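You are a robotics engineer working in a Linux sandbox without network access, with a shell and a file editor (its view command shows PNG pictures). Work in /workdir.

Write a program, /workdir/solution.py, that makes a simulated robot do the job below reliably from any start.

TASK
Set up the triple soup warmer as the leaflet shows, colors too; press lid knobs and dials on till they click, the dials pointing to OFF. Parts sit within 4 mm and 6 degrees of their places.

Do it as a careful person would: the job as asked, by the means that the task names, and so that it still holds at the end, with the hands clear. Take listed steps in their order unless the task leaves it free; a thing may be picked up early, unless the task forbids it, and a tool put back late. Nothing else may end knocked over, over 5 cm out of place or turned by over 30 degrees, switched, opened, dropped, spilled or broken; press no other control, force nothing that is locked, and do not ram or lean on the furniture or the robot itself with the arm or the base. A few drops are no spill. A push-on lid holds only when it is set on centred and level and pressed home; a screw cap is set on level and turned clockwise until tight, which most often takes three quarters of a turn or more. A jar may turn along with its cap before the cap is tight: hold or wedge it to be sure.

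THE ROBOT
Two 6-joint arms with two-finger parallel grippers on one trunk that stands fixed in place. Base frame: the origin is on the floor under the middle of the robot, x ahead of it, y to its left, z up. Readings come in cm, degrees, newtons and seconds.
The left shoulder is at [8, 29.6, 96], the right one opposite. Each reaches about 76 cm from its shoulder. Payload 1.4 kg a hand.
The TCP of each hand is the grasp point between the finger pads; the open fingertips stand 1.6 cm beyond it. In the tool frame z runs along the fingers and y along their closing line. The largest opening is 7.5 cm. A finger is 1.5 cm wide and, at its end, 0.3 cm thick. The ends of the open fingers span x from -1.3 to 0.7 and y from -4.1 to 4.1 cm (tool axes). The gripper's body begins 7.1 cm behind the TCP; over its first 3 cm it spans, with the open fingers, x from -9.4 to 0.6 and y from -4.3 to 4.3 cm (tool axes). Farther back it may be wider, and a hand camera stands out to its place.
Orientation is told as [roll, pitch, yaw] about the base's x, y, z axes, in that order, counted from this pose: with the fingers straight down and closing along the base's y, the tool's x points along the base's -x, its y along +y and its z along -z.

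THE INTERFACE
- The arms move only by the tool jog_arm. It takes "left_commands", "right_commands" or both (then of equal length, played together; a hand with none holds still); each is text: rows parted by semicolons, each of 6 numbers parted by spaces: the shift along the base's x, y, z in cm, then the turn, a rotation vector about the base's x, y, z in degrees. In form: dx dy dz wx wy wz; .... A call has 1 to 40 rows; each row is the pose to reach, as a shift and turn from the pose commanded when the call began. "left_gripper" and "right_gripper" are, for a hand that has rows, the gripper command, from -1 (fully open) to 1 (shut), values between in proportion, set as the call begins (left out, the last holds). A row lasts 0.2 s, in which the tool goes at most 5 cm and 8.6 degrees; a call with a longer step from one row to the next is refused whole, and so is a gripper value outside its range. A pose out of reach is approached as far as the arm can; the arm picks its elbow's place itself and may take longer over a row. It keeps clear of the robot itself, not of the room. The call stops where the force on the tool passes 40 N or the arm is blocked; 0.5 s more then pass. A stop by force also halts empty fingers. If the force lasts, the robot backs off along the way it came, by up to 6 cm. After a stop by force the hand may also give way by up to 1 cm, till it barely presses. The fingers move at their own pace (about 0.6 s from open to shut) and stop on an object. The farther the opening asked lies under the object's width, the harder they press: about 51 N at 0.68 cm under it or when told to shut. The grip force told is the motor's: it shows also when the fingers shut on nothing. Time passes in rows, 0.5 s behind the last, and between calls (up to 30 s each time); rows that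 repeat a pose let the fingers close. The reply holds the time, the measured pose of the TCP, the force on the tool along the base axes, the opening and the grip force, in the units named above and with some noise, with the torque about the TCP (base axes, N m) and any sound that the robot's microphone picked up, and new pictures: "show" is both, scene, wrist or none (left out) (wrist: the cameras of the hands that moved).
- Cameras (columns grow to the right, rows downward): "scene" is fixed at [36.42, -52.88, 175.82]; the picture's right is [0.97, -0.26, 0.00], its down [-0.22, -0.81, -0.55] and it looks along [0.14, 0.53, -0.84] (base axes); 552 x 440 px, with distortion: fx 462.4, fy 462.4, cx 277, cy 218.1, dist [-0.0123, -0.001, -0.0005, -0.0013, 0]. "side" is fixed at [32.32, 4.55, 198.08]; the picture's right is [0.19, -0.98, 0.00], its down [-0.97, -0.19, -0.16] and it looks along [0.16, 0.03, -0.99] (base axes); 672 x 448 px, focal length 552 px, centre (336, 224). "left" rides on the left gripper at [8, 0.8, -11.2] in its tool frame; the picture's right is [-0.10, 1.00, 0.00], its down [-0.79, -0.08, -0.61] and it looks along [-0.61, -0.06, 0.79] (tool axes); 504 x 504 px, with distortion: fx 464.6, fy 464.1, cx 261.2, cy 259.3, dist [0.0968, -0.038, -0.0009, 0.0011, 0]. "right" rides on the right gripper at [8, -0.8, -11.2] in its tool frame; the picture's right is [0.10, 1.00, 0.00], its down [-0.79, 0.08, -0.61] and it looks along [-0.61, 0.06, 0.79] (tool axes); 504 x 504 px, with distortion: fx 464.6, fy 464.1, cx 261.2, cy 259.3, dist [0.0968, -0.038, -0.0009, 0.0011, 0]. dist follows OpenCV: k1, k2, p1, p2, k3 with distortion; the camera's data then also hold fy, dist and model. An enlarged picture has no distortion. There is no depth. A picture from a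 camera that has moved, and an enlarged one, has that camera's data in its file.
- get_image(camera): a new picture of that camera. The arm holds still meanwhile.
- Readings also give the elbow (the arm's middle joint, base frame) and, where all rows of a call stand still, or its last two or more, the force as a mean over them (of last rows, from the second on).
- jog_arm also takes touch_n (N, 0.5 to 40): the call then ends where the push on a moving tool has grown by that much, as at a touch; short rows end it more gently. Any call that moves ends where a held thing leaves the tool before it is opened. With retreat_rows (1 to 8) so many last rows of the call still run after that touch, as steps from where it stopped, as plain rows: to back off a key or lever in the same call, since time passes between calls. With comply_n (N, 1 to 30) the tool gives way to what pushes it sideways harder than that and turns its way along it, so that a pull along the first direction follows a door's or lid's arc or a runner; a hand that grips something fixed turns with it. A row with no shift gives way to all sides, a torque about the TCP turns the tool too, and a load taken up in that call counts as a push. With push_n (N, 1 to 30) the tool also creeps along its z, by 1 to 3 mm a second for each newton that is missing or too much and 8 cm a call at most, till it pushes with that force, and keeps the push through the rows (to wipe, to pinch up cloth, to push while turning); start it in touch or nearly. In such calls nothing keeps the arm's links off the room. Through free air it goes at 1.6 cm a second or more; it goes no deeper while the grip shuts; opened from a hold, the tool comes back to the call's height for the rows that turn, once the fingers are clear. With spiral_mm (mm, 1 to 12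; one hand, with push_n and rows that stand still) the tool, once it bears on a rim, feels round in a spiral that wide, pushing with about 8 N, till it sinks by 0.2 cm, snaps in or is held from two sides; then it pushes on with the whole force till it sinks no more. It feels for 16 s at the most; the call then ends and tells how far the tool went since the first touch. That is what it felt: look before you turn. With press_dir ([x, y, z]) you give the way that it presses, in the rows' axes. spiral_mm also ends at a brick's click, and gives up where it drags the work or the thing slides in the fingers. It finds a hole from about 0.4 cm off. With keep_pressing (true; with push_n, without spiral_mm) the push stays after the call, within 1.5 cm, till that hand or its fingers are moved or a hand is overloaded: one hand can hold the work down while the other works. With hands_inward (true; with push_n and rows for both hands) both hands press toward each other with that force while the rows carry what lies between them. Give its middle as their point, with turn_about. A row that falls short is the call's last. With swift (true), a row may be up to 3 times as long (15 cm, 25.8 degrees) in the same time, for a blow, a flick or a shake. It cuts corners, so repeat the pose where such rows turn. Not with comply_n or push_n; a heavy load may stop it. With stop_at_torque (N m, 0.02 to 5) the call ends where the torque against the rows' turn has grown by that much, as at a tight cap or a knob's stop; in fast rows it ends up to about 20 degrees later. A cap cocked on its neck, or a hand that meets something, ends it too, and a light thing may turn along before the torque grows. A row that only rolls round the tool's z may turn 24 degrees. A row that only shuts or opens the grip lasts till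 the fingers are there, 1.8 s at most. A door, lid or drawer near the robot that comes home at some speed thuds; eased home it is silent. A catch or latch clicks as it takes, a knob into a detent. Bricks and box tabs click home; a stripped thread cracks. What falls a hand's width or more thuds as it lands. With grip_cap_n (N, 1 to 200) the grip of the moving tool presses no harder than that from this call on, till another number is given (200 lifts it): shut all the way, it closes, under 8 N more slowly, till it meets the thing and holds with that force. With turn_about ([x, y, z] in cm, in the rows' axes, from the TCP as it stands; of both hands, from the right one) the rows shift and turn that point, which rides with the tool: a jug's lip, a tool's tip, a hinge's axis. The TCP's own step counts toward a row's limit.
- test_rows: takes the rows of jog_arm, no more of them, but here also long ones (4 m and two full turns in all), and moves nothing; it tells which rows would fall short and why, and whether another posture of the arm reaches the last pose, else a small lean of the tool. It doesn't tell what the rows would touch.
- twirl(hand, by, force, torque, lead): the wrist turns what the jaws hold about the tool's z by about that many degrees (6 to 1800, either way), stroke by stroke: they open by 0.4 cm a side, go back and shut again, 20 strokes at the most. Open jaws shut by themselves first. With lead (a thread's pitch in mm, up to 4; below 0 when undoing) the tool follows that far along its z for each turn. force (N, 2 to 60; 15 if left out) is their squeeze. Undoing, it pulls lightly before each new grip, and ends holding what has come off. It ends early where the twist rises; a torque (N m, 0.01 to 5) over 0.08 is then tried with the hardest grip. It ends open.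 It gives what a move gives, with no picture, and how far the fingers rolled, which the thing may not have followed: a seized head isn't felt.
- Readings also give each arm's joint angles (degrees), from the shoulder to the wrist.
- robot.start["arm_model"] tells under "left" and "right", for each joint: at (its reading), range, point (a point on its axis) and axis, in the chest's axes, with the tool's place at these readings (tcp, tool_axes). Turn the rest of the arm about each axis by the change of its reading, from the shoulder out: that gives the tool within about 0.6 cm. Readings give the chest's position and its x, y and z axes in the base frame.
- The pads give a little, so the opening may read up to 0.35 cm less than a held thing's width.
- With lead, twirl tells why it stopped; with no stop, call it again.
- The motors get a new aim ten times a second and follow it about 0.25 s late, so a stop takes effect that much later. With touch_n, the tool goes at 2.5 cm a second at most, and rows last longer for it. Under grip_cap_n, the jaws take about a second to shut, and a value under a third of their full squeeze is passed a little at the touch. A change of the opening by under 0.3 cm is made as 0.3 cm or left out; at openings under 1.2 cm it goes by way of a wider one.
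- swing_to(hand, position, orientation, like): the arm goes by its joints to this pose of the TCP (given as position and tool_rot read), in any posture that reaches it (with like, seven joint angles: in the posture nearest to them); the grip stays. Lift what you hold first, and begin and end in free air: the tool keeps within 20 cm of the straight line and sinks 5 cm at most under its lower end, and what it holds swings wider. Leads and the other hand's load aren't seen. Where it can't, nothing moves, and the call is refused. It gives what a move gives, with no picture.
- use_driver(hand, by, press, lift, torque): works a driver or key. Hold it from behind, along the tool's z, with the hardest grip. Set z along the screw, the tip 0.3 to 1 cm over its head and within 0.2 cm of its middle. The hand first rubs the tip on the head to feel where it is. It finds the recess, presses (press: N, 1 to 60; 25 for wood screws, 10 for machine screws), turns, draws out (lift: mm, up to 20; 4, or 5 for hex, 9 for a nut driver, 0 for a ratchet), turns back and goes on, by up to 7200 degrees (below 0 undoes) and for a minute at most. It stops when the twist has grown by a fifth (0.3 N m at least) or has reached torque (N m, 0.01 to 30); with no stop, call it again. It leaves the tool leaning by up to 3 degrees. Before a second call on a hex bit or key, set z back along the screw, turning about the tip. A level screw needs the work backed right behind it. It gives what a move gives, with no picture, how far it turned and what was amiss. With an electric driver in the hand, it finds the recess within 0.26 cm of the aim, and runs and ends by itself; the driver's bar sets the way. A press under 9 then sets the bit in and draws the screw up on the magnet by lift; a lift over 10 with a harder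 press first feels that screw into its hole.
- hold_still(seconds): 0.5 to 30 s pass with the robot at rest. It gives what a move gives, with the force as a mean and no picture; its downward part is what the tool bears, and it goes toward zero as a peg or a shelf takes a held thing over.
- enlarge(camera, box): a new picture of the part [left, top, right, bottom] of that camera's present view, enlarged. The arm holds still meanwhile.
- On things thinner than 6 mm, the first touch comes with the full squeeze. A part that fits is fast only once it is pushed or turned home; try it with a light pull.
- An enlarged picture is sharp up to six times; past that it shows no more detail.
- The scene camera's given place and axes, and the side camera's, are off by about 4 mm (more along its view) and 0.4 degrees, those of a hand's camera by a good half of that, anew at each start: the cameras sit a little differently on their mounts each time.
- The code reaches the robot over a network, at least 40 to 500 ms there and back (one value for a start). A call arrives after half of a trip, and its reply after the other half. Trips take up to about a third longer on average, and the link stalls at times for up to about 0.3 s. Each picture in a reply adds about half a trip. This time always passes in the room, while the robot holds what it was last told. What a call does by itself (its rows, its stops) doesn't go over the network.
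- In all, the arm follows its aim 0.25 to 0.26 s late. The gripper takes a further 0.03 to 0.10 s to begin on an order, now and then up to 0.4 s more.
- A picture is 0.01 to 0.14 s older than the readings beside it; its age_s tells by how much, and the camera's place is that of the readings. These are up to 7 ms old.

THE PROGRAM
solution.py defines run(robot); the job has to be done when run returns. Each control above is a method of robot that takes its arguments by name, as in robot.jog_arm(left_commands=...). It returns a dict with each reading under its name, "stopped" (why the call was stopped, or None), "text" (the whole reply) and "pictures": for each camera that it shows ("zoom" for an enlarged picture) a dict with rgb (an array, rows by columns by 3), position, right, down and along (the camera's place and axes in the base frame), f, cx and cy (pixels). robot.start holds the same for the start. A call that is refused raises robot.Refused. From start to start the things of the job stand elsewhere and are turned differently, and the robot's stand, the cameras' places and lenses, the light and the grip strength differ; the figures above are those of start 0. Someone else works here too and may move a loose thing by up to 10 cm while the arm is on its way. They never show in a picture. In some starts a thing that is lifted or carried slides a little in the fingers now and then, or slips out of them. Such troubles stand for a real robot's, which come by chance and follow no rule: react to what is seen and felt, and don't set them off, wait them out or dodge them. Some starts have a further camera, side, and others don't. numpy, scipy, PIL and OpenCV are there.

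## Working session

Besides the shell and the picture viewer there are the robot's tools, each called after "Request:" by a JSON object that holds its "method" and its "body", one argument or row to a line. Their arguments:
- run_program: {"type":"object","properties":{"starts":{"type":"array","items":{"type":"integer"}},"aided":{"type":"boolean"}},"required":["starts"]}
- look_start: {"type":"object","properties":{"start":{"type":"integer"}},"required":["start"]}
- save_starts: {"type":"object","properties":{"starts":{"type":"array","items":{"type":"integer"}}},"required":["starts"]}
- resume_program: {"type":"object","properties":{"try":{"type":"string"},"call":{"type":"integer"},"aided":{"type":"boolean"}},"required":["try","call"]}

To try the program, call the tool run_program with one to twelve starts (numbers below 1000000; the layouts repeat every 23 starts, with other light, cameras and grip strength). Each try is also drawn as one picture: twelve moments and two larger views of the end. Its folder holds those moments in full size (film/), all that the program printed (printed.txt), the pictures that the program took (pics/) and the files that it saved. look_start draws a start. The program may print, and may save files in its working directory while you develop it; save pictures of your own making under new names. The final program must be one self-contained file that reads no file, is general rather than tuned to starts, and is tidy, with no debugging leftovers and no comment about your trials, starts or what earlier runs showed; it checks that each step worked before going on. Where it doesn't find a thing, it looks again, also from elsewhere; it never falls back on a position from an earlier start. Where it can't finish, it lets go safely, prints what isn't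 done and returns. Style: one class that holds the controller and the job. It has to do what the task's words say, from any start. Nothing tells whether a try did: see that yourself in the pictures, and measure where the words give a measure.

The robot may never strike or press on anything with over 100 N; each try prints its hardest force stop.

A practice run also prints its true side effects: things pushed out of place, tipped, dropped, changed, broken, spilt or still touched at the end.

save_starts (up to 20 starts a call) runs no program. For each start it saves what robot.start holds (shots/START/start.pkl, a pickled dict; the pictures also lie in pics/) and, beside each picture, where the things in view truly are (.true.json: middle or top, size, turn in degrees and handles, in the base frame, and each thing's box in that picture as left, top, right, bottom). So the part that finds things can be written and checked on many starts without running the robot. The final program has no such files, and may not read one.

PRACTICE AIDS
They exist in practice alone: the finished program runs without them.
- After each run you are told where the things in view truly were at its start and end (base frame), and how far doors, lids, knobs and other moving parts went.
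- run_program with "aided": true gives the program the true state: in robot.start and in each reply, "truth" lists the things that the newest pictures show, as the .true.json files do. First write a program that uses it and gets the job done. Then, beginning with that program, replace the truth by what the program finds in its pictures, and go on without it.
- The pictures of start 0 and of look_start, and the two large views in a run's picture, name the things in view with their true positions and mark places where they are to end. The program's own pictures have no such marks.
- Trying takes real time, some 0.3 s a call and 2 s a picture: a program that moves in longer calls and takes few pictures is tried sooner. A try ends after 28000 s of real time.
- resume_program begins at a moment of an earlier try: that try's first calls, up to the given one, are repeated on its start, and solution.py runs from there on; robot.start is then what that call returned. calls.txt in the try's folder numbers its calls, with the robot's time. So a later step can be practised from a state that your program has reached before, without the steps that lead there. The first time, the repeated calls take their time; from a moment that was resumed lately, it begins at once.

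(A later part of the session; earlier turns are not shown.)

```bash
cd /workdir; cat src/c_helpers.py src/d_estimate.py
```

```text
# ---------------------------------------------------------------- the arms

SHOULDER, LINKS, ELBOW_KINK = np.array([2.0, 96.0]), np.array([26.4, 25.23, 7.4]), 13.76
WRIST = np.array([-4.4, 0.0, -16.63])
JOINT_RANGE = np.array([[-120, -30, 32, -86, 30, -116], [120, 116, 166, 86, 150, 116]])
FRICTION = np.array([0.22, 0.95, 0.48, 0.45, 0.5, 0.42])
STIFFNESS = np.array([80.0, 80.0, 80.0, 10.0, 10.0, 10.0])
PAD, FINGERTIP = np.array([-0.15, 0.0, 0.75]), np.array([0.65, 0.0, 1.6])
BACKLASH = np.array([0.1, 0.03, 0.0, 0.0, 0.12, 0.05])
MOST_LEAD = 4.8  # a call that ends with the tool farther than this from its aim may count as blocked
SWAY, SWAY_RANGE = np.array([0.13, 0.13, 0.13, 0.3, 0.4, 0.25]), 40.0


def joint_points(side, q):
    """Shoulder, elbow and the two wrist points of the left (+1) or right (-1) arm."""
    angles = np.radians(np.cumsum(q[1:4]) - [0, ELBOW_KINK, 0])
    plane = SHOULDER + np.cumsum(np.r_[[[0, 0]], LINKS[:, None] * np.c_[np.sin(angles), np.cos(angles)]], axis=0)
    yaw = np.radians(-side * q[0])
    return np.c_[6 + plane[:, 0] * np.cos(yaw), 30 * side + plane[:, 0] * np.sin(yaw), plane[:, 1]]


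def forward(side, q):
    wrist = Rotation.from_euler("YXZ", [q[1:4].sum() - 180, side * (q[4] - 90), side * q[5]], degrees=True)
    rotation = turn([0, 0, -side * q[0]]) @ wrist.as_matrix() @ DOWN
    return rigid(rotation, joint_points(side, q)[3] - rotation @ WRIST)


def joints_for(side, pose, least_elbow=ELBOW_KINK):
    """Joint angles for one or many tool poses; out of reach, the arm points that way with its least bend."""
    x, y, z = (pose[..., :3, :3] @ WRIST + pose[..., :3, 3] - (6, 30 * side, 0)).T
    yaw = np.degrees(np.arctan2(y, x))
    hand = turn(np.multiply.outer(-yaw, UP)) @ pose[..., :3, :3] @ DOWN
    pitch, sway, roll = Rotation.from_matrix(hand).as_euler("YXZ", degrees=True).T
    out = np.hypot(x, y) - SHOULDER[0] + LINKS[2] * np.sin(np.radians(pitch))
    up = z - SHOULDER[1] + LINKS[2] * np.cos(np.radians(pitch))
    upper, lower = LINKS[:2]
    bend = np.arccos(np.clip((out ** 2 + up ** 2 - upper ** 2 - lower ** 2) / (2 * upper * lower), -1, 1))
    bend = np.maximum(bend, np.radians(least_elbow - ELBOW_KINK))
    shoulder = np.degrees(np.arctan2(out, up) - np.arctan2(lower * np.sin(bend), upper + lower * np.cos(bend)))
    elbow = np.degrees(bend) + ELBOW_KINK
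    return np.stack([-side * yaw, shoulder, elbow, pitch + 180 - shoulder - elbow, 90 + side * sway, side * roll], -1)


def joint_room(q):
    """How many degrees the joints keep from their limits."""
    return np.minimum(q - JOINT_RANGE[0], JOINT_RANGE[1] - q).min(-1)


def joint_twists(side, q):
    """Columns: the tool's twist for one degree of each joint."""
    pose = forward(side, q)
    return np.array([between(pose, forward(side, q + step)) * 100 for step in np.eye(6) / 100]).T


def lead_for(side, q, force):
    """How far the joints' aims must lie beyond their angles for the tool to push with this force."""
    return np.degrees(np.degrees(joint_twists(side, q)[:3]).T @ force / 100 / STIFFNESS)


@cache
def grasps_for(kind, tipped):
    """Tool poses in a part's frame, by grip, tilt and azimuth, and how awkward each is."""
    rule, tilts = HANDLING[kind], np.arange(-138.0, 140, 4) if tipped else np.arange(2.0, 75, 2)
    azimuths = (0, 180) if rule.flat else range(0, 360, 8)
    poses = np.zeros((len(rule.grips), len(tilts), len(azimuths), 4, 4))
    for i, (ahead, beside, skew) in enumerate(rule.grips):
        spins = np.array([at(yaw=azimuth + skew) for azimuth in azimuths])
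        for j, tilt in enumerate(tilts):
            axes, height = pointing(0, tilt), rule.tips + pointing(0, np.clip(tilt, 0, 74))[2] @ (PAD - FINGERTIP)
            pad = ahead - tipped * rule.shy * np.clip(tilt / 40, -1, 1), beside, height
            poses[i, j] = spins @ rigid(axes, pad - axes @ PAD)
    return poses, np.minimum(np.abs(tilts[:, None] - 20) / 30, 2) ** 2 + np.abs(rule.grips)[:, 2, None, None] / 25


def stances(kind, tips, step):
    """A part's poses on level ground with its middle over the origin, tipped by these angles in all directions."""
    for tip in tips:
        count = 360 / step * (1 if HANDLING[kind].flat else np.sin(np.radians(tip)))
        for yaw in np.linspace(0, 360, max(1, round(count)), endpoint=False):
            axes = turn([0, 0, yaw]) @ turn([0, tip, 0])
            points = SHAPES[kind].cloud @ axes.T
            yield rigid(axes, -np.r_[points.mean(0)[:2], points[:, 2].min()])


def straight_line(start, end):
    twist = between(start, end)
    count = int(max(np.linalg.norm(twist[:3]), np.linalg.norm(twist[3:]) / 3)) + 1
    return np.array([screw(twist * (i + 1) / count, start[:3, 3]) @ start for i in range(count)])


# ---------------------------------------------------------------- pictures

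DIRECTIONS, FAINT, CELL = 12, 0.25, 0.35
FIT_SLACK, GROUP_SLACK, SEARCH_SLACK = np.repeat([(0.02, 0.06), (0.2, 0.5), (0.35, 6)], 3, axis=1)
RESTING_SLACK = np.array([0.35, 0.35, 0.08, 0.7, 0.7, 6])
FAINT_EVIDENCE, FAIR_EVIDENCE, AMPLE_EVIDENCE = 0.15, 0.6, 1.1


def camera_pose(picture):
    axes = np.array([picture["right"], picture["down"], picture["along"]], float).T
    return rigid(Rotation.from_matrix(axes).as_matrix(), picture["position"])


def lens_of(picture):
    return Record(focal=np.array([picture["f"], picture.get("fy", picture["f"])]),
                  centre=np.array([picture["cx"], picture["cy"]]) - 0.5,
                  dist=picture.get("dist", np.zeros(5)), size=np.array(picture["rgb"].shape[1::-1]))


def project(lens, points):
    """Pixels of points given in the camera's frame."""
    depth = np.maximum(points[..., 2], 0.5)
    x, y = points[..., 0] / depth, points[..., 1] / depth
    k1, k2, p1, p2, k3 = lens.dist
    r = np.minimum(x * x + y * y, 1.2)
    gain = 1 + r * (k1 + r * (k2 + r * k3))
    return np.stack([x * gain + 2 * p1 * x * y + p2 * (r + 2 * x * x),
                     y * gain + p1 * (r + 2 * y * y) + 2 * p2 * x * y], -1) * lens.focal + lens.centre


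def framed(lens, points, margin=4):
    pixels = project(lens, points)
    return (points[:, 2] > 2) & (pixels > margin).all(1) & (pixels < lens.size - margin).all(1)


def sample(image, pixels):
    pixels = pixels.astype(np.float32)
    return cv2.remap(image, pixels[..., 0], pixels[..., 1], cv2.INTER_LINEAR, borderMode=cv2.BORDER_REPLICATE)


def centroid(profiles, places):
    """Where the peak of each profile lies."""
    weights = np.maximum(profiles - 0.4 * profiles.max(-1, keepdims=True), 0)
    return weights @ places / weights.sum(-1)


def digest(picture):
    """A picture with its gradients, ready for matching."""
    image = cv2.GaussianBlur(picture["rgb"].astype(np.float32), (0, 0), 0.8)
    return Record(lens=lens_of(picture), image=image, maps={},
                  dx=cv2.Sobel(image, cv2.CV_32F, 1, 0) / 8, dy=cv2.Sobel(image, cv2.CV_32F, 0, 1) / 8,
                  gain=(cv2.GaussianBlur(image, (0, 0), 1.2) + 8) ** -0.5)


def edge_maps(view, blur):
    """For each direction, how much nearer than usual each pixel lies to such an edge."""
    if not view.maps:
        dx, dy = (cv2.GaussianBlur(d, (0, 0), 0.7) * view.gain for d in (view.dx, view.dy))
        xx, xy, yy = (dx * dx).sum(2), (dx * dy).sum(2), (dy * dy).sum(2)
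        angle, strength = np.arctan2(2 * xy, xx - yy) / 2, np.sqrt(np.hypot(2 * xy, xx - yy))
        parts = [(200 * strength * f(angle)).astype(np.int16) for f in (np.cos, np.sin)]
        ridges = (cv2.Canny(*parts, 200 * FAINT, 300 * FAINT, L2gradient=True) > 0) * strength / (strength + 3 * FAINT)
        view.maps[0] = [ridges * (np.abs(wrap(np.degrees(angle) - 180 * k / DIRECTIONS, 180)) < 17)
                        for k in range(DIRECTIONS)]
    if blur not in view.maps:
        disc = cv2.getStructuringElement(cv2.MORPH_ELLIPSE, (2 * blur + 1,) * 2)
        near = [cv2.GaussianBlur(cv2.dilate(m, disc), (0, 0), 0.7 * blur) for m in view.maps[0]]
        view.maps[blur] = np.pad([m - 0.7 * cv2.blur(m, (12 * blur + 9,) * 2) for m in near], ((0, 0), (1, 1), (1, 1)))
    return view.maps[blur]


def without_edges(view, pixels, blockers):
    """A copy of a view in which faint edges and those at these pixels don't count, with further blockers."""
    edge_maps(view, 1)
    mask = np.ones(view.image.shape[:2], np.uint8)
    mask[tuple(np.rint(pixels[:, ::-1]).astype(int).T)] = 0
    mask = cv2.erode(mask, np.ones((5, 5)))
    return Record(**{**vars(view), "maps": {0: [ridges * mask for ridges in view.maps[0]]},
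                     "gain": view.gain * mask[..., None] / 2, "blockers": view.blockers + blockers})


def edge_score(view, poses, points, tangents, blur):
    """How well the edge samples fit the picture at each of many poses in the camera's frame."""
    maps, scores = edge_maps(view, blur), []
    ends = np.vstack([points, points + 0.05 * tangents]).astype(np.float32)
    for batch in np.array_split(poses.astype(np.float32), len(poses) // 1000 + 1):
        pixels, ahead = np.split(project(view.lens, carry_each(batch, ends)), 2, 1)
        along = ahead - pixels
        direction = np.rint(np.arctan2(along[..., 0], -along[..., 1]) * DIRECTIONS / np.pi).astype(int) % DIRECTIONS
        cell = np.clip(np.rint(pixels) + 1, 0, view.lens.size + 1).astype(int)
        scores.append(maps[direction, cell[..., 1], cell[..., 0]].mean(1))
    return np.concatenate(scores)


def edge_motion(lens, points, tangents, pivot):
    """Pixels and normals of edge samples, and their motion along the normals for a twist about the pivot."""
    pixels = project(lens, points)
    along = unit(project(lens, points + 0.01 * tangents) - pixels)
    normals = np.c_[-along[:, 1], along[:, 0]]
    shifts = np.stack([((project(lens, points + step) - pixels) * normals).sum(1) * 100 for step in np.eye(3) / 100], 1)
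    return pixels, normals, np.c_[shifts, np.radians(np.cross(points - pivot, shifts))]


def edges_across(view, pixels, normals, reach):
    """Offsets and weights of the picture's edges along each normal."""
    steps = np.arange(-reach - 1, reach + 1.01)
    along = normals[:, ::-1] * (1, -1)
    grid = pixels[:, None] + steps[:, None] * normals[:, None]
    dx, dy = (sum(sample(d, grid + k * along[:, None]) for k in (-1.5, 0, 1.5)) / 3 for d in (view.dx, view.dy))
    nx, ny = normals[:, 0, None, None], normals[:, 1, None, None]
    across, gain = dx * nx + dy * ny, sample(view.gain, grid)
    strength = np.linalg.norm(across * gain, axis=2) - 1.2 * np.linalg.norm((dx * ny - dy * nx) * gain, axis=2)
    slope = np.linalg.norm(across, axis=2)
    a, b, c = slope[:, :-2], slope[:, 1:-1], slope[:, 2:]
    strength = np.maximum(strength[:, 1:-1] - 0.6 * FAINT, 0) * ((b > a) & (b >= c))
    offsets = steps[1:-1] + np.clip(0.5 * (a - c) / np.minimum(a - 2 * b + c, -1e-6), -1, 1)
    return offsets, strength / (strength + 2 * FAINT)


def likely_twists(view, points, tangents, pivot, cov, random):
    """The few best twists of an edge model within its uncertainty, by a coarse-to-fine search."""
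    few = slice(None, None, len(points) // 130 + 1)
    points, tangents = points[few], tangents[few]
    root = np.linalg.cholesky(cov)
    motion = edge_motion(view.lens, points, tangents, pivot)[2] @ root
    power, modes = np.linalg.eigh(motion.T @ motion / len(points))
    root, reach = root @ modes, np.sqrt(np.abs(power)) + 1e-6
    if reach.max() < 1:
        return [np.zeros(6)]
    cells = {blur: np.prod(np.maximum(1, 3 * reach / blur)) for blur in (1, 2, 4)}
    blur = min([b for b in cells if cells[b] < 1500], default=4)
    draws = random.normal(size=(int(np.clip(2 * cells[blur], 300, 40000)), 6)) * 1.4 * (reach > blur / 3)
    for blur in [b for b in (4, 2, 1) if b <= blur] + [1]:
        twists = draws @ root.T
        poses = np.zeros((len(draws), 3, 4))
        poses[:, :, :3], poses[:, :, 3] = turn(twists[:, 3:]), pivot + twists[:, :3]
        score = edge_score(view, poses, points - pivot, tangents, blur) - (draws ** 2).sum(1) / 200
        best = []
        for i in np.argsort(-score)[:400]:
            if len(best) < 24 and (np.linalg.norm((draws[best] - draws[i]) * reach, axis=1) > 1.3 * blur).all():
                best.append(i)
        leaders = [twists[i] for i in best[:4] if score[i] > score[best[0]] - 0.05]
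        kept = draws[best + best[:4] * 3]
        draws = np.vstack([kept] + [kept + random.normal(size=kept.shape) * np.minimum(0.7, 0.6 * blur / reach)
                                    for _ in range(20)])
    return leaders


def settle(view, points, tangents, pivot, cov, twist):
    """Fits an edge model to the nearest edges: its twist, the information gained and the share that fits."""
    prior = np.linalg.inv(cov)
    for widths in ((1.8, 1.5, 1.2), (1.2, 1.0, 0.8), (0.8, 0.8)):
        pose = screw(twist, pivot)
        moved = carry(pose, points)
        pixels, normals, motion = edge_motion(view.lens, moved, tangents @ pose[:3, :3].T, pivot + twist[:3])
        offsets, weights = edges_across(view, pixels, normals, 5)
        scatter = 0.5 ** 2 + (0.025 * view.lens.focal[0] / moved[:, 2]) ** 2
        step = np.zeros(6)
        for width in widths:
            misses = offsets - (motion @ step)[:, None]
            belief = weights * np.exp(-misses ** 2 / (2 * width ** 2 * np.maximum(1, scatter[:, None])))
            belief /= 0.15 + belief.sum(1, keepdims=True)
            share = 1 / (scatter * (4 + belief.sum() / 25))
            information = motion.T @ (motion * (belief.sum(1) * share)[:, None])
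            step = np.linalg.solve(information + prior, motion.T @ ((belief * offsets).sum(1) * share) - prior @ twist)
        twist = twist + step
    found, tolerance = np.minimum(3 * weights, 1), np.maximum(1, np.sqrt(scatter))[:, None]
    hits = (found * (np.abs(misses) < tolerance)).max(1).mean()
    chance = min(0.5, (found * (np.abs(misses) > 2) * tolerance / 3.5).sum(1).mean())
    return Record(twist=twist, information=information, count=len(points), quality=(hits - chance) / (1 - chance),
                  score=belief.sum(1).mean() - twist @ prior @ twist / 150)


# ---------------------------------------------------------------- the controller and the job

class SoupWarmerJob:
    def __init__(self, robot):
        self.robot = robot
        self.random = np.random.default_rng(0)
        self.frames, self.things, self.cov = [], [], np.zeros((0, 0))
        self.boards, self.seats, self.known_costs = {}, leaflet_seats(), {}
        pictures = robot.start["pictures"]
        self.fixed = [self.add_camera(name, None, camera_pose(pictures[name]), pictures[name], 0.5, 0.4)
                      for name in ("scene", "side") if name in pictures]
        self.arms = [self.add_arm("left", 1), self.add_arm("right", -1)]

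    # ------------------------------------------------------------ frames and their filter

    def add_frame(self, name, parent, pose, sigma, **more):
        size = len(self.cov)
        self.cov = np.pad(self.cov, (0, 6))
< truncated lines 283-316 >
...rue).as_matrix() @ DOWN,
                                 reply[arm.name + "_position"]))
        arm.gap, arm.force = reply[arm.name + "_finger_gap"], np.array(reply[arm.name + "_wrist_force"])
        for finger, side in zip(arm.fingers, (1, -1)):
            finger.pose = at(y=side * arm.gap / 2)

    def set_read(self, arm, pose):
        """Takes in where the motors say the tool is; what was learnt about its sway fades with the way gone."""
        q = joints_for(arm.side, pose)
        way = q - getattr(arm, "q", q)
        arm.q, arm.read, arm.slack = q, pose, np.clip(arm.slack - way, -BACKLASH, BACKLASH)
        true = q + arm.slack + arm.flange.learnt
        arm.flange.pose = at(-8, -30 * arm.side, -96) @ forward(arm.side, true)
        arm.flange.basis = np.kron(np.eye(2), arm.flange.pose[:3, :3].T) @ joint_twists(arm.side, true)
        kept = np.exp(-np.linalg.norm(way) / SWAY_RANGE)
        arm.hand.pose = screw(kept * between(np.eye(4), arm.hand.pose))
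        self.remap(arm.hand, kept * np.eye(6))
        self.loosen(arm.hand, SWAY * np.sqrt(1 - kept ** 2))

    def world(self, frame):
        return np.eye(4) if frame is None else self.world(frame.parent) @ frame.pose

    def relative(self, frame, origin):
        return inverse(self.world(origin)) @ self.world(frame)

    def drift(self, frame):
        """Maps the filter's errors to a frame's twist, in world axes about the world's origin."""
        if frame is None:
            return np.zeros((6, len(self.cov)))
        matrix = self.drift(frame.parent)
        matrix[:, frame.slots] += in_world(self.world(frame)) @ frame.basis
        return matrix

    def drift_from(self, frame, origin):
        """The same for its twist against another frame, in its own axes."""
        return np.linalg.solve(in_world(self.world(frame)), self.drift(frame) - self.drift(origin))

    def doubt(self, frame, origin):
        matrix = self.drift_from(frame, origin)
        return np.sqrt(np.abs(np.diag(matrix @ self.cov @ matrix.T)))

    def loosen(self, frame, sigma):
        self.cov[frame.slots, frame.slots] += np.diag(np.square(sigma)) if np.ndim(sigma) == 1 else sigma

    def remap(self, frame, matrix):
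        self.cov[frame.slots] = matrix @ self.cov[frame.slots]
        self.cov[:, frame.slots] = self.cov[:, frame.slots] @ matrix.T

    def reset(self, frame, parent, pose, sigma):
        frame.parent, frame.pose = parent, pose
        self.remap(frame, np.zeros((6, 6)))
        self.loosen(frame, sigma)

    def hang(self, frame, parent):
        """Lets a frame ride on another one from now on."""
        change = np.eye(len(self.cov))
        change[frame.slots] = self.drift_from(frame, parent)
        self.cov = change @ self.cov @ change.T
        frame.pose, frame.parent = self.relative(frame, parent), parent

    def correct(self, matrix, cov, information, twist):
        """The filter's update, from a fitted twist whose prior covariance was cov."""
        cross = self.cov @ matrix.T
        change = cross @ np.linalg.solve(cov, twist)
        self.cov -= cross @ information @ np.linalg.solve(np.eye(len(cov)) + cov @ information, cross.T)
        self.cov = (self.cov + self.cov.T) / 2
        for frame in self.frames:
            step = screw(frame.basis @ change[frame.slots])
            frame.pose, frame.learnt = frame.pose @ step, frame.learnt + change[frame.slots]
            if hasattr(frame, "kind") and np.trace(step) < 3.999:
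                self.remap(frame, np.kron(np.eye(2), step[:3, :3].T))

    def observe(self, matrix, values, sigma):
        """The filter's update from measured values of some of its errors."""
        cov = matrix @ self.cov @ matrix.T + 1e-8 * np.eye(len(matrix))
        noise = np.diag(np.square(sigma))
        self.correct(matrix, cov, np.linalg.inv(noise), cov @ np.linalg.solve(cov + noise, values))

    def snapshot(self):
        return self.cov.copy(), [(frame.parent, frame.pose, frame.learnt) for frame in self.frames]

    def restore(self, snapshot):
        self.cov = snapshot[0].copy()
        for frame, state in zip(self.frames, snapshot[1]):
            frame.parent, frame.pose, frame.learnt = state

    def rest_on(self, part, pose):
        """Tells the filter that a part stands level at the height of this pose on its parent."""
        error = between(np.eye(4), inverse(part.pose) @ at(*part.pose[:2, 3], pose[2, 3], heading(part.pose)))
        self.observe(self.drift_from(part, part.parent)[2:5], error[2:5], [0.04, 0.4, 0.4])

    # ------------------------------------------------------------ seeing

    def arm_solids(self, arm, links=True):
        pose = self.world(arm.hand)
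        solids = placed(HAND_SOLIDS, pose)
        for finger in arm.fingers:
            solids += placed(finger.shape.solids, pose @ finger.pose)
        if links:
            points = joint_points(arm.side, arm.q)
            solids += [solid(beam(a, b, 4.2)) for a, b in zip(points, points[1:])] + placed(arm.body.solids, pose)
        return solids

    def present(self, *but):
        return [thing for thing in self.things if not thing.lost and all(thing is not other for other in but)]

    def solids_of(self, things):
        return [s for thing in things for s in placed(thing.shape.solids, self.world(thing))]

    def bulk_of(self, things):
        return [s for thing in things for s in placed(thing.shape.bulk, self.world(thing))]

    def blockers(self, camera):
        solids = [s for arm in self.arms for s in self.arm_solids(arm, camera is not arm.camera)]
        return solids + self.solids_of(self.present())

    def visible_edges(self, view, thing, spacing=3.5):
        """Points and tangents of the edges that a thing should show, in the camera's frame."""
        eye, pose, edges = self.world(view.camera), self.world(thing), thing.shape.edges
        points, normals, facing = outline(edges, carry(inverse(pose), eye[:3, 3]))
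        seen = inverse(eye) @ pose
        local = carry(seen, points)
        density = facing * SAMPLE_STEP * view.lens.focal[0] / np.maximum(local[:, 2], 2) / spacing
        keep = np.flatnonzero((edges[:, 9] < density) & framed(view.lens, local))
        keep = keep[~hidden(view.blockers, carry(pose, points[keep]), eye[:3, 3])]
        keep = keep[::len(keep) // 500 + 1]
        tangents = unit(edges[keep, 3:6] - edges[keep, 7:8] * normals[keep])
        return local[keep], tangents @ seen[:3, :3].T

    def fit(self, view, things, slack=FIT_SLACK, jump=None, needed=0.4):
        """Fits things to a picture as one rigid group; with jump, the first may have moved by that covariance."""
        shown = [self.visible_edges(view, thing) for thing in things]
        points, tangents = (np.vstack(part) for part in zip(*shown))
        if len(points) < 20:
            return None
        pivot = points.mean(0)
        to_pivot = np.linalg.inv(in_world(self.world(view.camera) @ at(*pivot)))
        drift = sum(len(s[0]) * self.drift(thing) for s, thing in zip(shown, things) if len(s[0])) / len(points)
        matrix = to_pivot @ (drift - self.drift(view.camera))
        cov = matrix @ self.cov @ matrix.T + np.diag(np.square(slack))
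        if jump is not None:
            cov += matrix[:, things[0].slots] @ jump @ matrix[:, things[0].slots].T
        points, tangents = points[::len(points) // 600 + 1], tangents[::len(points) // 600 + 1]
        fit = max((settle(view, points, tangents, pivot, cov, twist)
                   for twist in likely_twists(view, points, tangents, pivot, cov, self.random)), key=lambda f: f.score)
        fit.matrix, fit.cov, fit.good = matrix, cov, fit.quality > needed + 3 / fit.count
        return fit

    def accept(self, fit):
        if fit and fit.good:
            self.correct(fit.matrix, fit.cov, fit.information, fit.twist)
        return fit

    def track(self, view, thing, jump):
        """Fits one thing where it should be, or where it has slipped or been pushed to if that fits clearly better."""
        fit, holder = self.fit(view, [thing]), self.holder(thing)
        if fit and fit.quality < 0.9 and (view.camera is holder.camera if holder else not thing.snapped):
            moved = self.fit(view, [thing], jump=jump)
            if moved and moved.good and moved.score > fit.score + 0.07:
                self.loosen(thing, jump)
                self.accept(moved)
                view.blockers = self.blockers(view.camera)
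                return self.accept(self.fit(view, [thing], GROUP_SLACK))
        return self.accept(fit)

    def jump_of(self, thing):
        """The covariance of a sudden move: a slide between the pads, or a push over the table."""
        if self.holder(thing):
            pad = lever(thing.pose[:3, 3] - PAD)
            root = np.kron(np.eye(2), thing.pose[:3, :3].T) @ pad @ np.diag([0.35, 0.06, 0.35, 1.5, 6, 1.5])
        else:
            sigma = [0.5, 0.5, 0.05, 0.5, 0.5, 4] if thing.kind in HANDLING else [0.3, 0.3, 0.01, 0.02, 0.02, 0.7]
            root = np.kron(np.eye(2), self.world(thing)[:3, :3].T) @ np.diag(sigma)
        return root @ root.T

    def take_view(self, camera, around=None, size=11):
        """A new picture; a fixed camera's is enlarged around a point."""
        if around is None:
            picture = self.robot.get_image(camera=camera.name)["pictures"][camera.name]
        else:
            point, lens = carry(inverse(self.world(camera)), around), camera.lens
            half = lens.size * np.clip(size * lens.focal[0] / point[2] / lens.size[1], 1 / 12, 0.5)
            centre = np.clip(project(lens, point), half, lens.size - half)
            box = [int(v) for v in np.r_[centre - half, centre + half]]
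            picture = self.robot.enlarge(camera=camera.name, box=box)["pictures"]["zoom"]
        for arm in self.arms:
            if camera is arm.camera:
                self.set_read(arm, camera_pose(picture) @ inverse(arm.mount))
        view = digest(picture)
        view.camera, view.blockers = camera, self.blockers(camera)
        return view

    def study(self, view, focus=()):
        """Corrects the filter from a picture. Returns whether each thing in focus fits, None if it isn't in view."""
        for arm in self.arms:
            if view.camera is arm.camera and arm.finger_fits < 4 and arm.gap > 4 and arm.load is None:
                fit = self.accept(self.fit(view, arm.fingers, [0.08] * 3 + [0.1] * 3, needed=0.5))
                arm.finger_fits += bool(fit and fit.good)
                view.blockers = self.blockers(view.camera)
        counts = [(len(self.visible_edges(view, t)[0]), t) for t in self.present() if not self.holder(t)]
        still = [t for count, t in sorted(counts, key=lambda pair: -pair[0]) if count >= 20]
        if still and self.doubt(view.camera, still[0])[3:].max() > 0.3:
            self.accept(self.fit(view, still, GROUP_SLACK, needed=0.25))
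            view.blockers = self.blockers(view.camera)
        others = [t for t in still if not any(t is f for f in focus)]
        for thing in others[:6] + [t for t in others[6:] if t.sightings < 2]:
            self.note(view, thing, self.accept(self.fit(view, [thing])))
        return [self.note(view, thing, self.track(view, thing, self.jump_of(thing))) for thing in focus]

    def note(self, view, thing, fit):
        """Counts a sighting and reads the thing's colour or pointer."""
        if fit and fit.good:
            thing.sightings += 1
            if thing.kind in COLOURED:
                colours = self.colours_at(view, thing, COLOURED[thing.kind])
                if np.isfinite(colours[:, 0]).sum() > 8:
                    red, green = np.nanmedian(colours, axis=0)[:2]
                    thing.tints.append((red - green) / (red + green + 10))
            if thing.kind == "dial":
                self.read_pointer(view, thing)
        return fit and fit.good

    def colours_at(self, view, thing, points):
        eye, points = self.world(view.camera), carry(self.world(thing), points)
        local = carry(inverse(eye), points)
        colours = sample(view.image, project(view.lens, local)[None])[0]
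        colours[hidden(view.blockers, points, eye[:3, 3]) | ~framed(view.lens, local)] = np.nan
        return colours

    def redness_at(self, view, dial, points):
        colours = self.colours_at(view, dial, points.reshape(-1, 3)).reshape(points.shape)
        return (colours[..., 0] - colours[..., 1]) / (colours[..., 0] + colours[..., 1] + 20)

    def read_pointer(self, view, dial):
        """Measures a dial's turn from the red stripe on its -x: roughly by where it lies, finely by how it runs."""
        eye = self.relative(view.camera, dial)[:3, 3] - DIAL_FACE * UP
        scale = view.lens.focal[0] * eye[2] / (eye @ eye)
        redness = self.redness_at(view, dial, SPOKES).mean(1)
        if scale < 5 or np.isfinite(redness).mean() < 0.5:
            return
        near = np.nanargmax(redness) + np.arange(-10, 11)
        around = redness[near % len(SPOKES)] - np.nanmedian(redness)
        if not np.isfinite(around).all() or around.max() < 0.06:
            return
        angle, sigma = wrap(centroid(around, near) * 360 / len(SPOKES)), 2 + 20 / scale
        rows = self.redness_at(view, dial, carry(at(yaw=angle), STRIPE))
        rows -= np.percentile(rows, 20)
        if rows.max(1).min() > max(0.06, 0.6 * rows.max()):
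            slope = np.polyfit(STRIPE[:, 0, 0], centroid(rows, STRIPE[0, :, 1]), 1)[0]
            angle, sigma = angle + np.degrees(slope), 0.3 + 8 / scale
        self.loosen(dial, [0, 0, 0, 0, 0, max(0, abs(angle) - 2 * sigma)])
        self.observe(self.drift_from(dial, view.camera)[5:], [angle], [sigma])
        dial.pointer_seen = True

    def look(self, arm, focus, far=0, enough=None):
        """Looks with a hand's camera, then with up to so many others, until enough() or they lose sight of the focus.

        Returns for each picture whether the last thing in focus was where it is now believed to be.
        """
        results = [self.study(self.take_view(arm.camera), focus)[-1]] if arm else []
        others = self.fixed + [other.camera for other in self.arms if other is not arm] if far else []
        sights = [len(self.visible_edges(Record(camera=c, lens=c.lens, blockers=self.blockers(c)), focus[-1], 0.5)[0])
                  for c in others]
        for i in np.argsort(sights)[::-1][:far]:
            if sights[i] > 25 and not (enough and any(results) and enough()):
                around = carry(self.world(focus[-1]), 2 * UP)
                results.append(self.study(self.take_view(others[i], around), focus)[-1])
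        return results

    def measure(self, arm, part, against, accuracy):
        """Looks until a part's place against another frame is known that well. Returns whether it was seen."""
        focus = [against, part] if hasattr(against, "kind") else [part]
        return any(self.look(arm, focus, 3, lambda: self.doubt(part, against)[:2].max() < accuracy))
```

```bash
cd /workdir; sed -n 15,56p src/d_estimate.py; cat src/e_motion.py
```

```text
    # ------------------------------------------------------------ frames and their filter

    def add_frame(self, name, parent, pose, sigma, **more):
        size = len(self.cov)
        self.cov = np.pad(self.cov, (0, 6))
        frame = Record(name=name, parent=parent, pose=pose, slots=slice(size, size + 6),
                       basis=np.eye(6), learnt=np.zeros(6), **more)
        self.frames.append(frame)
        self.loosen(frame, sigma)
        return frame

    def add_camera(self, name, parent, pose, picture, shift, swing):
        return self.add_frame(name, parent, pose, [shift] * 3 + [swing] * 3, lens=lens_of(picture))

    def add_arm(self, name, side):
        start, arm = self.robot.start, Record(name=name, side=side, slack=np.zeros(6), load=None, finger_fits=0)
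        arm.base = self.add_frame(name + " base", None, at(8, 30 * side, 96), [0.4] * 3 + [0.2, 0.5, 0.2])
        arm.flange = self.add_frame(name + " joints", arm.base, np.eye(4), [0.5, 1.0, 1.0, 2.0, 1.5, 3.5])
        arm.bend = self.add_frame(name + " bend", arm.flange, np.eye(4), [0.25] * 3 + [0.5] * 3)
        arm.hand = self.add_frame(name + " hand", arm.bend, np.eye(4), SWAY)
        arm.fingers = [self.add_frame("finger", arm.hand, np.eye(4), np.zeros(6), kind="finger", shape=shape_)
                       for shape_ in FINGERS]
        self.take_reading(arm, start)
        arm.aim, arm.sag = arm.q, np.zeros(6)
        arm.mount = inverse(arm.read) @ camera_pose(start["pictures"][name])
        arm.camera = self.add_camera(name, arm.hand, arm.mount, start["pictures"][name], 0.2, 0.25)
        arm.body = shape([np.zeros((0, 10))], camera_bodies(arm.mount), step=0.9)
        arm.cloud = np.vstack([arm.body.cloud] + [skin(body, 2.2) for body in HAND_BODIES])
        return arm

    def partner(self, arm):
        return next(other for other in self.arms if other is not arm)

    def holder(self, thing):
        return next((arm for arm in self.arms if arm.load is thing), None)

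    def take_reading(self, arm, reply):
        angles = reply[arm.name + "_tool_rot"]
        self.set_read(arm, rigid(Rotation.from_euler("xyz", angles, degrees=True).as_matrix() @ DOWN,
                                 reply[arm.name + "_position"]))
        arm.gap, arm.force = reply[arm.name + "_finger_gap"], np.array(reply[arm.name + "_wrist_force"])

    # ------------------------------------------------------------ moving

    def joints(self, arm, poses):
        """The joint readings at which the hand truly has these poses."""
        back = at(8, 30 * arm.side, 96) @ inverse(arm.base.pose)
        flanges = back @ poses @ inverse(arm.bend.pose @ arm.hand.pose)
        return joints_for(arm.side, flanges, JOINT_RANGE[0, 2] - 1 + arm.flange.learnt[2]) - arm.flange.learnt

    def hand_at(self, arm, q):
        flange = at(-8, -30 * arm.side, -96) @ forward(arm.side, q + arm.flange.learnt)
        return arm.base.pose @ flange @ arm.bend.pose @ arm.hand.pose

    def send(self, arm, aims, **options):
        """Plays commanded joint angles as rows, and notes snaps and a part that leaves the fingers."""
        steps = []
        for start, end in zip([arm.aim, *aims], aims):
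            far = between(forward(arm.side, start), forward(arm.side, end))
            count = int(max(np.linalg.norm(far[:3]) / 4.7, np.linalg.norm(far[3:]) / 8)) + 1
            steps += list(np.linspace(start, end, count + 1)[1:])
        for first in range(0, len(steps), 40):
            origin, batch = forward(arm.side, arm.aim), steps[first:first + 40]
            rows = ";".join(" ".join(f"{v:.4f}" for v in between(origin, forward(arm.side, aim))) for aim in batch)
            reply = self.robot.jog_arm(**{arm.name + "_commands": rows}, **options)
            self.take_reading(arm, reply)
            arm.aim, part = batch[-1], arm.load
            if part and HANDLING[part.kind].press and "snap" in reply["text"]:
                part.snapped = True
            slipped = part and arm.gap < HANDLING[part.kind].width - 0.7
            if slipped:
                self.hang(part, None)
                arm.load, part.lost = None, True
            if reply["stopped"]:
                self.aim_afresh(arm, reply[arm.name + "_joint angles"])
            if slipped:
                raise RuntimeError(f"the {part.name} slipped out of the fingers")
            if reply["stopped"]:
                return

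    def aim_afresh(self, arm, posture):
        """A stop leaves the commanded pose unknown, so this sets one that holds the arm where it is."""
        arm.aim, aim = arm.q, arm.q + self.holding_lead(arm, arm.q)
        pose = forward(arm.side, aim)
        angles = Rotation.from_matrix(pose[:3, :3] @ DOWN).as_euler("xyz", degrees=True)
        with suppress(self.robot.Refused):
            reply = self.robot.swing_to(hand=arm.name, position=pose[:3, 3].tolist(), orientation=angles.tolist(),
                                        like=posture)
            self.take_reading(arm, reply)
            arm.aim = arm.q if reply["stopped"] else aim

    def ease_aim(self, arm, *aims):
        """Takes the joints' aims gently through these, with no regard to where the arm is."""
        rows = []
        for start, end in zip([arm.aim, *aims], aims):
            rows += list(np.linspace(start, end, int(np.abs(end - start).sum() / 5) + 2)[1:])
        self.send(arm, rows + rows[-1:])

    def holding_lead(self, arm, q):
        """How far the aims must lie beyond the joints to bear the arm's and the load's weight."""
        return arm.sag + (lead_for(arm.side, q, HANDLING[arm.load.kind].weight * UP) if arm.load else 0)

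    def glide(self, arm, legs, speed=1.0, free=True, **options):
        """Follows legs of joint angles, easing each in and out and leading the joints through their friction."""
        aims, q, lead, way = [], arm.q, arm.aim - arm.q, np.zeros(6)
        for leg in legs:
            leg = np.vstack([q, leg])
            poses = [forward(arm.side, point) for point in leg]
            moves = np.array([between(a, b) for a, b in zip(poses, poses[1:])])
            rows = np.max([np.linalg.norm(moves[:, :3], axis=1) / 4, np.linalg.norm(moves[:, 3:], axis=1) / 6.8,
                           np.abs(np.diff(leg, axis=0)).max(1) / 10], axis=0)
            length = np.r_[0, np.cumsum(rows + 1e-6)]
            share = np.linspace(0, 1, int(1.5 * length[-1] / speed) + (5 if aims else 3))
            track = np.array([np.interp(share ** 2 * (3 - 2 * share) * length[-1], length, joint) for joint in leg.T]).T
            for i, point in enumerate(track):
                ahead = track[min(i + 2, len(track) - 1)] - track[max(i - 1, 0)]
                way = np.where(np.abs(ahead) > 0.02, np.sign(ahead), way)
                middle = self.holding_lead(arm, point)
                resting = np.clip(lead - middle, -FRICTION / 2, FRICTION / 2)
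                change = np.where(way == 0, resting, way * FRICTION) + middle - lead
                lead = lead + change * min(0.7 if i == 0 else 1, 1.3 / (np.abs(change[:3]).max() + 1e-6),
                                           2.5 / (np.abs(change[3:]).max() + 1e-6))
                aims.append(point + lead)
            q = leg[-1]
        aims.append(aims[-1])
        if np.linalg.norm(between(forward(arm.side, q), forward(arm.side, aims[-1]))[:3]) > MOST_LEAD:
            aims += [aims[-1]] * 2 + [q + middle]
        self.send(arm, aims, **options)
        if free:
            if np.linalg.norm(between(arm.read, forward(arm.side, q)) / ([3] * 3 + [6] * 3)) > 1:
                raise RuntimeError(f"the {arm.name} hand fell short of its goal")
            arm.sag = np.clip(arm.sag + 0.2 * np.abs(way) * (q - arm.q), -1, 1)

    def set_grip(self, arm, gap):
        self.send(arm, [arm.aim], **{arm.name + "_gripper": float(np.clip(1 - gap / 3.75, -1, 1))})

    def within_reach(self, arm, pose, pivot):
        """The pose, tipped about the pivot by a few degrees where the joints need that."""
        for angle in (0, 1, 2, 3, 4, 5, 6, 8):
            tipped = screw(np.r_[0, 0, 0, -angle * pose[:3, 1]], pivot) @ pose
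            if joint_room(self.joints(arm, tipped)) > 0:
                return tipped
        raise RuntimeError(f"the {arm.name} hand can't reach that far")

    def move_straight(self, arm, pose, speed=0.6, free=True):
        poses = straight_line(self.world(arm.hand), pose)
        q = self.joints(arm, poses)
        q += np.sign(q[-1] - arm.q) * BACKLASH * (np.abs(q[-1] - arm.q) > 0.2)
        self.glide(arm, [np.clip(q, *(JOINT_RANGE + [[-1], [1]]))], speed, free)

    def steer(self, arm, pose, point, tolerance, tries=4):
        """Small corrections until a point that rides with the hand is where this pose puts it; returns the miss."""
        weights, leeway = np.array([1, 1, 0.5, 0.035, 0.035, 0.03]), np.array([0, 0, 0.12, 0.6, 0.6, 0.6])
        for done in range(tries + 1):
            hand = self.world(arm.hand)
            error = between(hand @ at(*point), pose @ at(*point))
            error -= np.clip(error, -leeway, leeway)
            if done == tries or np.linalg.norm(weights * error) < tolerance * (1 + 0.25 * done):
                return np.linalg.norm(error[:2])
            moves = weights[:, None] * (lever(hand[:3, :3] @ point) @ joint_twists(arm.side, arm.q))
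            damping = np.diag(np.array([0.1, 0.12, 0.08, 0.01, 0.01, 0.005]) ** 2)
            step = np.linalg.solve(moves.T @ moves + damping, moves.T @ (weights * error))
            step = np.where(np.abs(step) < 0.06, 0, step + np.sign(step) * BACKLASH + arm.slack)
            self.glide(arm, [np.clip(arm.q + step, *(JOINT_RANGE + [[-1], [1]]))])

    def push(self, arm, pose, forces):
        """Leans toward a pose with each of these further forces in turn."""
        q = self.joints(arm, pose)
        self.ease_aim(arm, *[q + self.holding_lead(arm, q) + lead_for(arm.side, q, force) for force in forces])

    # ------------------------------------------------------------ planning ways

    def obstacles(self, without=None):
        """Solids to keep clear of: the things, the table, the leaflet and the room's right side."""
        solids = self.bulk_of(self.present(without))
        if "warmer" in self.boards:
            solids += placed([LEAFLET_SPACE], self.world(self.boards["warmer"]))
        return solids + ROOM

    def finger_cloud(self, gap):
        return np.vstack([finger.cloud + (0, side * gap / 2, 0) for finger, side in zip(FINGERS, (1, -1))])

    def raised(self, arm, q, height):
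        """Joint angles that take the hand up to a height: straight while they can, then by the shoulder."""
        path, pose = [q], self.hand_at(arm, q)
        while pose[2, 3] < height - 0.3:
            above = self.joints(arm, at(z=1) @ pose)
            if joint_room(above) < min(4, joint_room(q)):
                above = q - [0, 1.2, 0, 0, 0, 0]
            q, pose = above, self.hand_at(arm, above)
            path.append(q)

    def travel(self, arm, pose, gap=None):
        """Goes up, across and down to a pose, by the lowest way that keeps clear."""
        goal = self.joints(arm, pose)
        solids = self.obstacles(arm.load) + self.arm_solids(self.partner(arm))
        cloud = np.vstack([arm.cloud, self.finger_cloud(max(arm.gap, gap or 0))]
                          + ([carry(arm.load.pose, arm.load.shape.cloud)] if arm.load else []))
        lowest, ways = min(pose[2, 3], self.world(arm.hand)[2, 3]), []
        if any(thing.lost for thing in self.things):
            lowest = max(lowest, TABLE + 18)
        ends = gaps(solids, np.array([self.hand_at(arm, arm.q), pose]), cloud).min(0)
        for height in lowest + np.arange(0, 26, 2.5):
            up, down = self.raised(arm, arm.q, height), self.raised(arm, goal, height)[::-1]
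            count = int(np.abs(down[0] - up[-1]).max() / 1.5) + 2
            across = np.linspace(up[-1], down[0], count)
            poses = np.array([self.hand_at(arm, q) for q in np.vstack([up, across, down])])
            near = [np.linalg.norm(poses[:, :2, 3] - poses[i, :2, 3], axis=1) for i in (0, -1)]
            needed = np.minimum(2.2, (ends[:, None] - 0.3 + 0.6 * np.array(near)).min(0))
            spare = (gaps(solids, poses, cloud).min(0) - needed).min()
            ways.append((spare, [leg[1:] for leg in (up, across, down) if len(leg) > 1]))
            if spare > 0:
                break
        spare, legs = max(ways, key=lambda way: way[0])
        if spare < -1.2:
            raise RuntimeError(f"there is no clear way for the {arm.name} hand")
        options = {} if gap is None else {arm.name + "_gripper": float(1 - gap / 3.75)}
        self.glide(arm, legs, 0.8 if arm.load else 1.0, **options)

    def rise(self, arm, height):
        self.glide(arm, [self.raised(arm, arm.q, self.world(arm.hand)[2, 3] + height)[1:]], 0.5)

    def park(self, *arms):
        for arm in arms:
            pose = rigid(pointing(*PARKS[arm.name][1]), PARKS[arm.name][0])
            if np.linalg.norm(self.world(arm.hand)[:3, 3] - pose[:3, 3]) > 4:
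                self.travel(arm, pose, 7.5)

    def make_room_for(self, arm):
        self.park(self.partner(arm))
```

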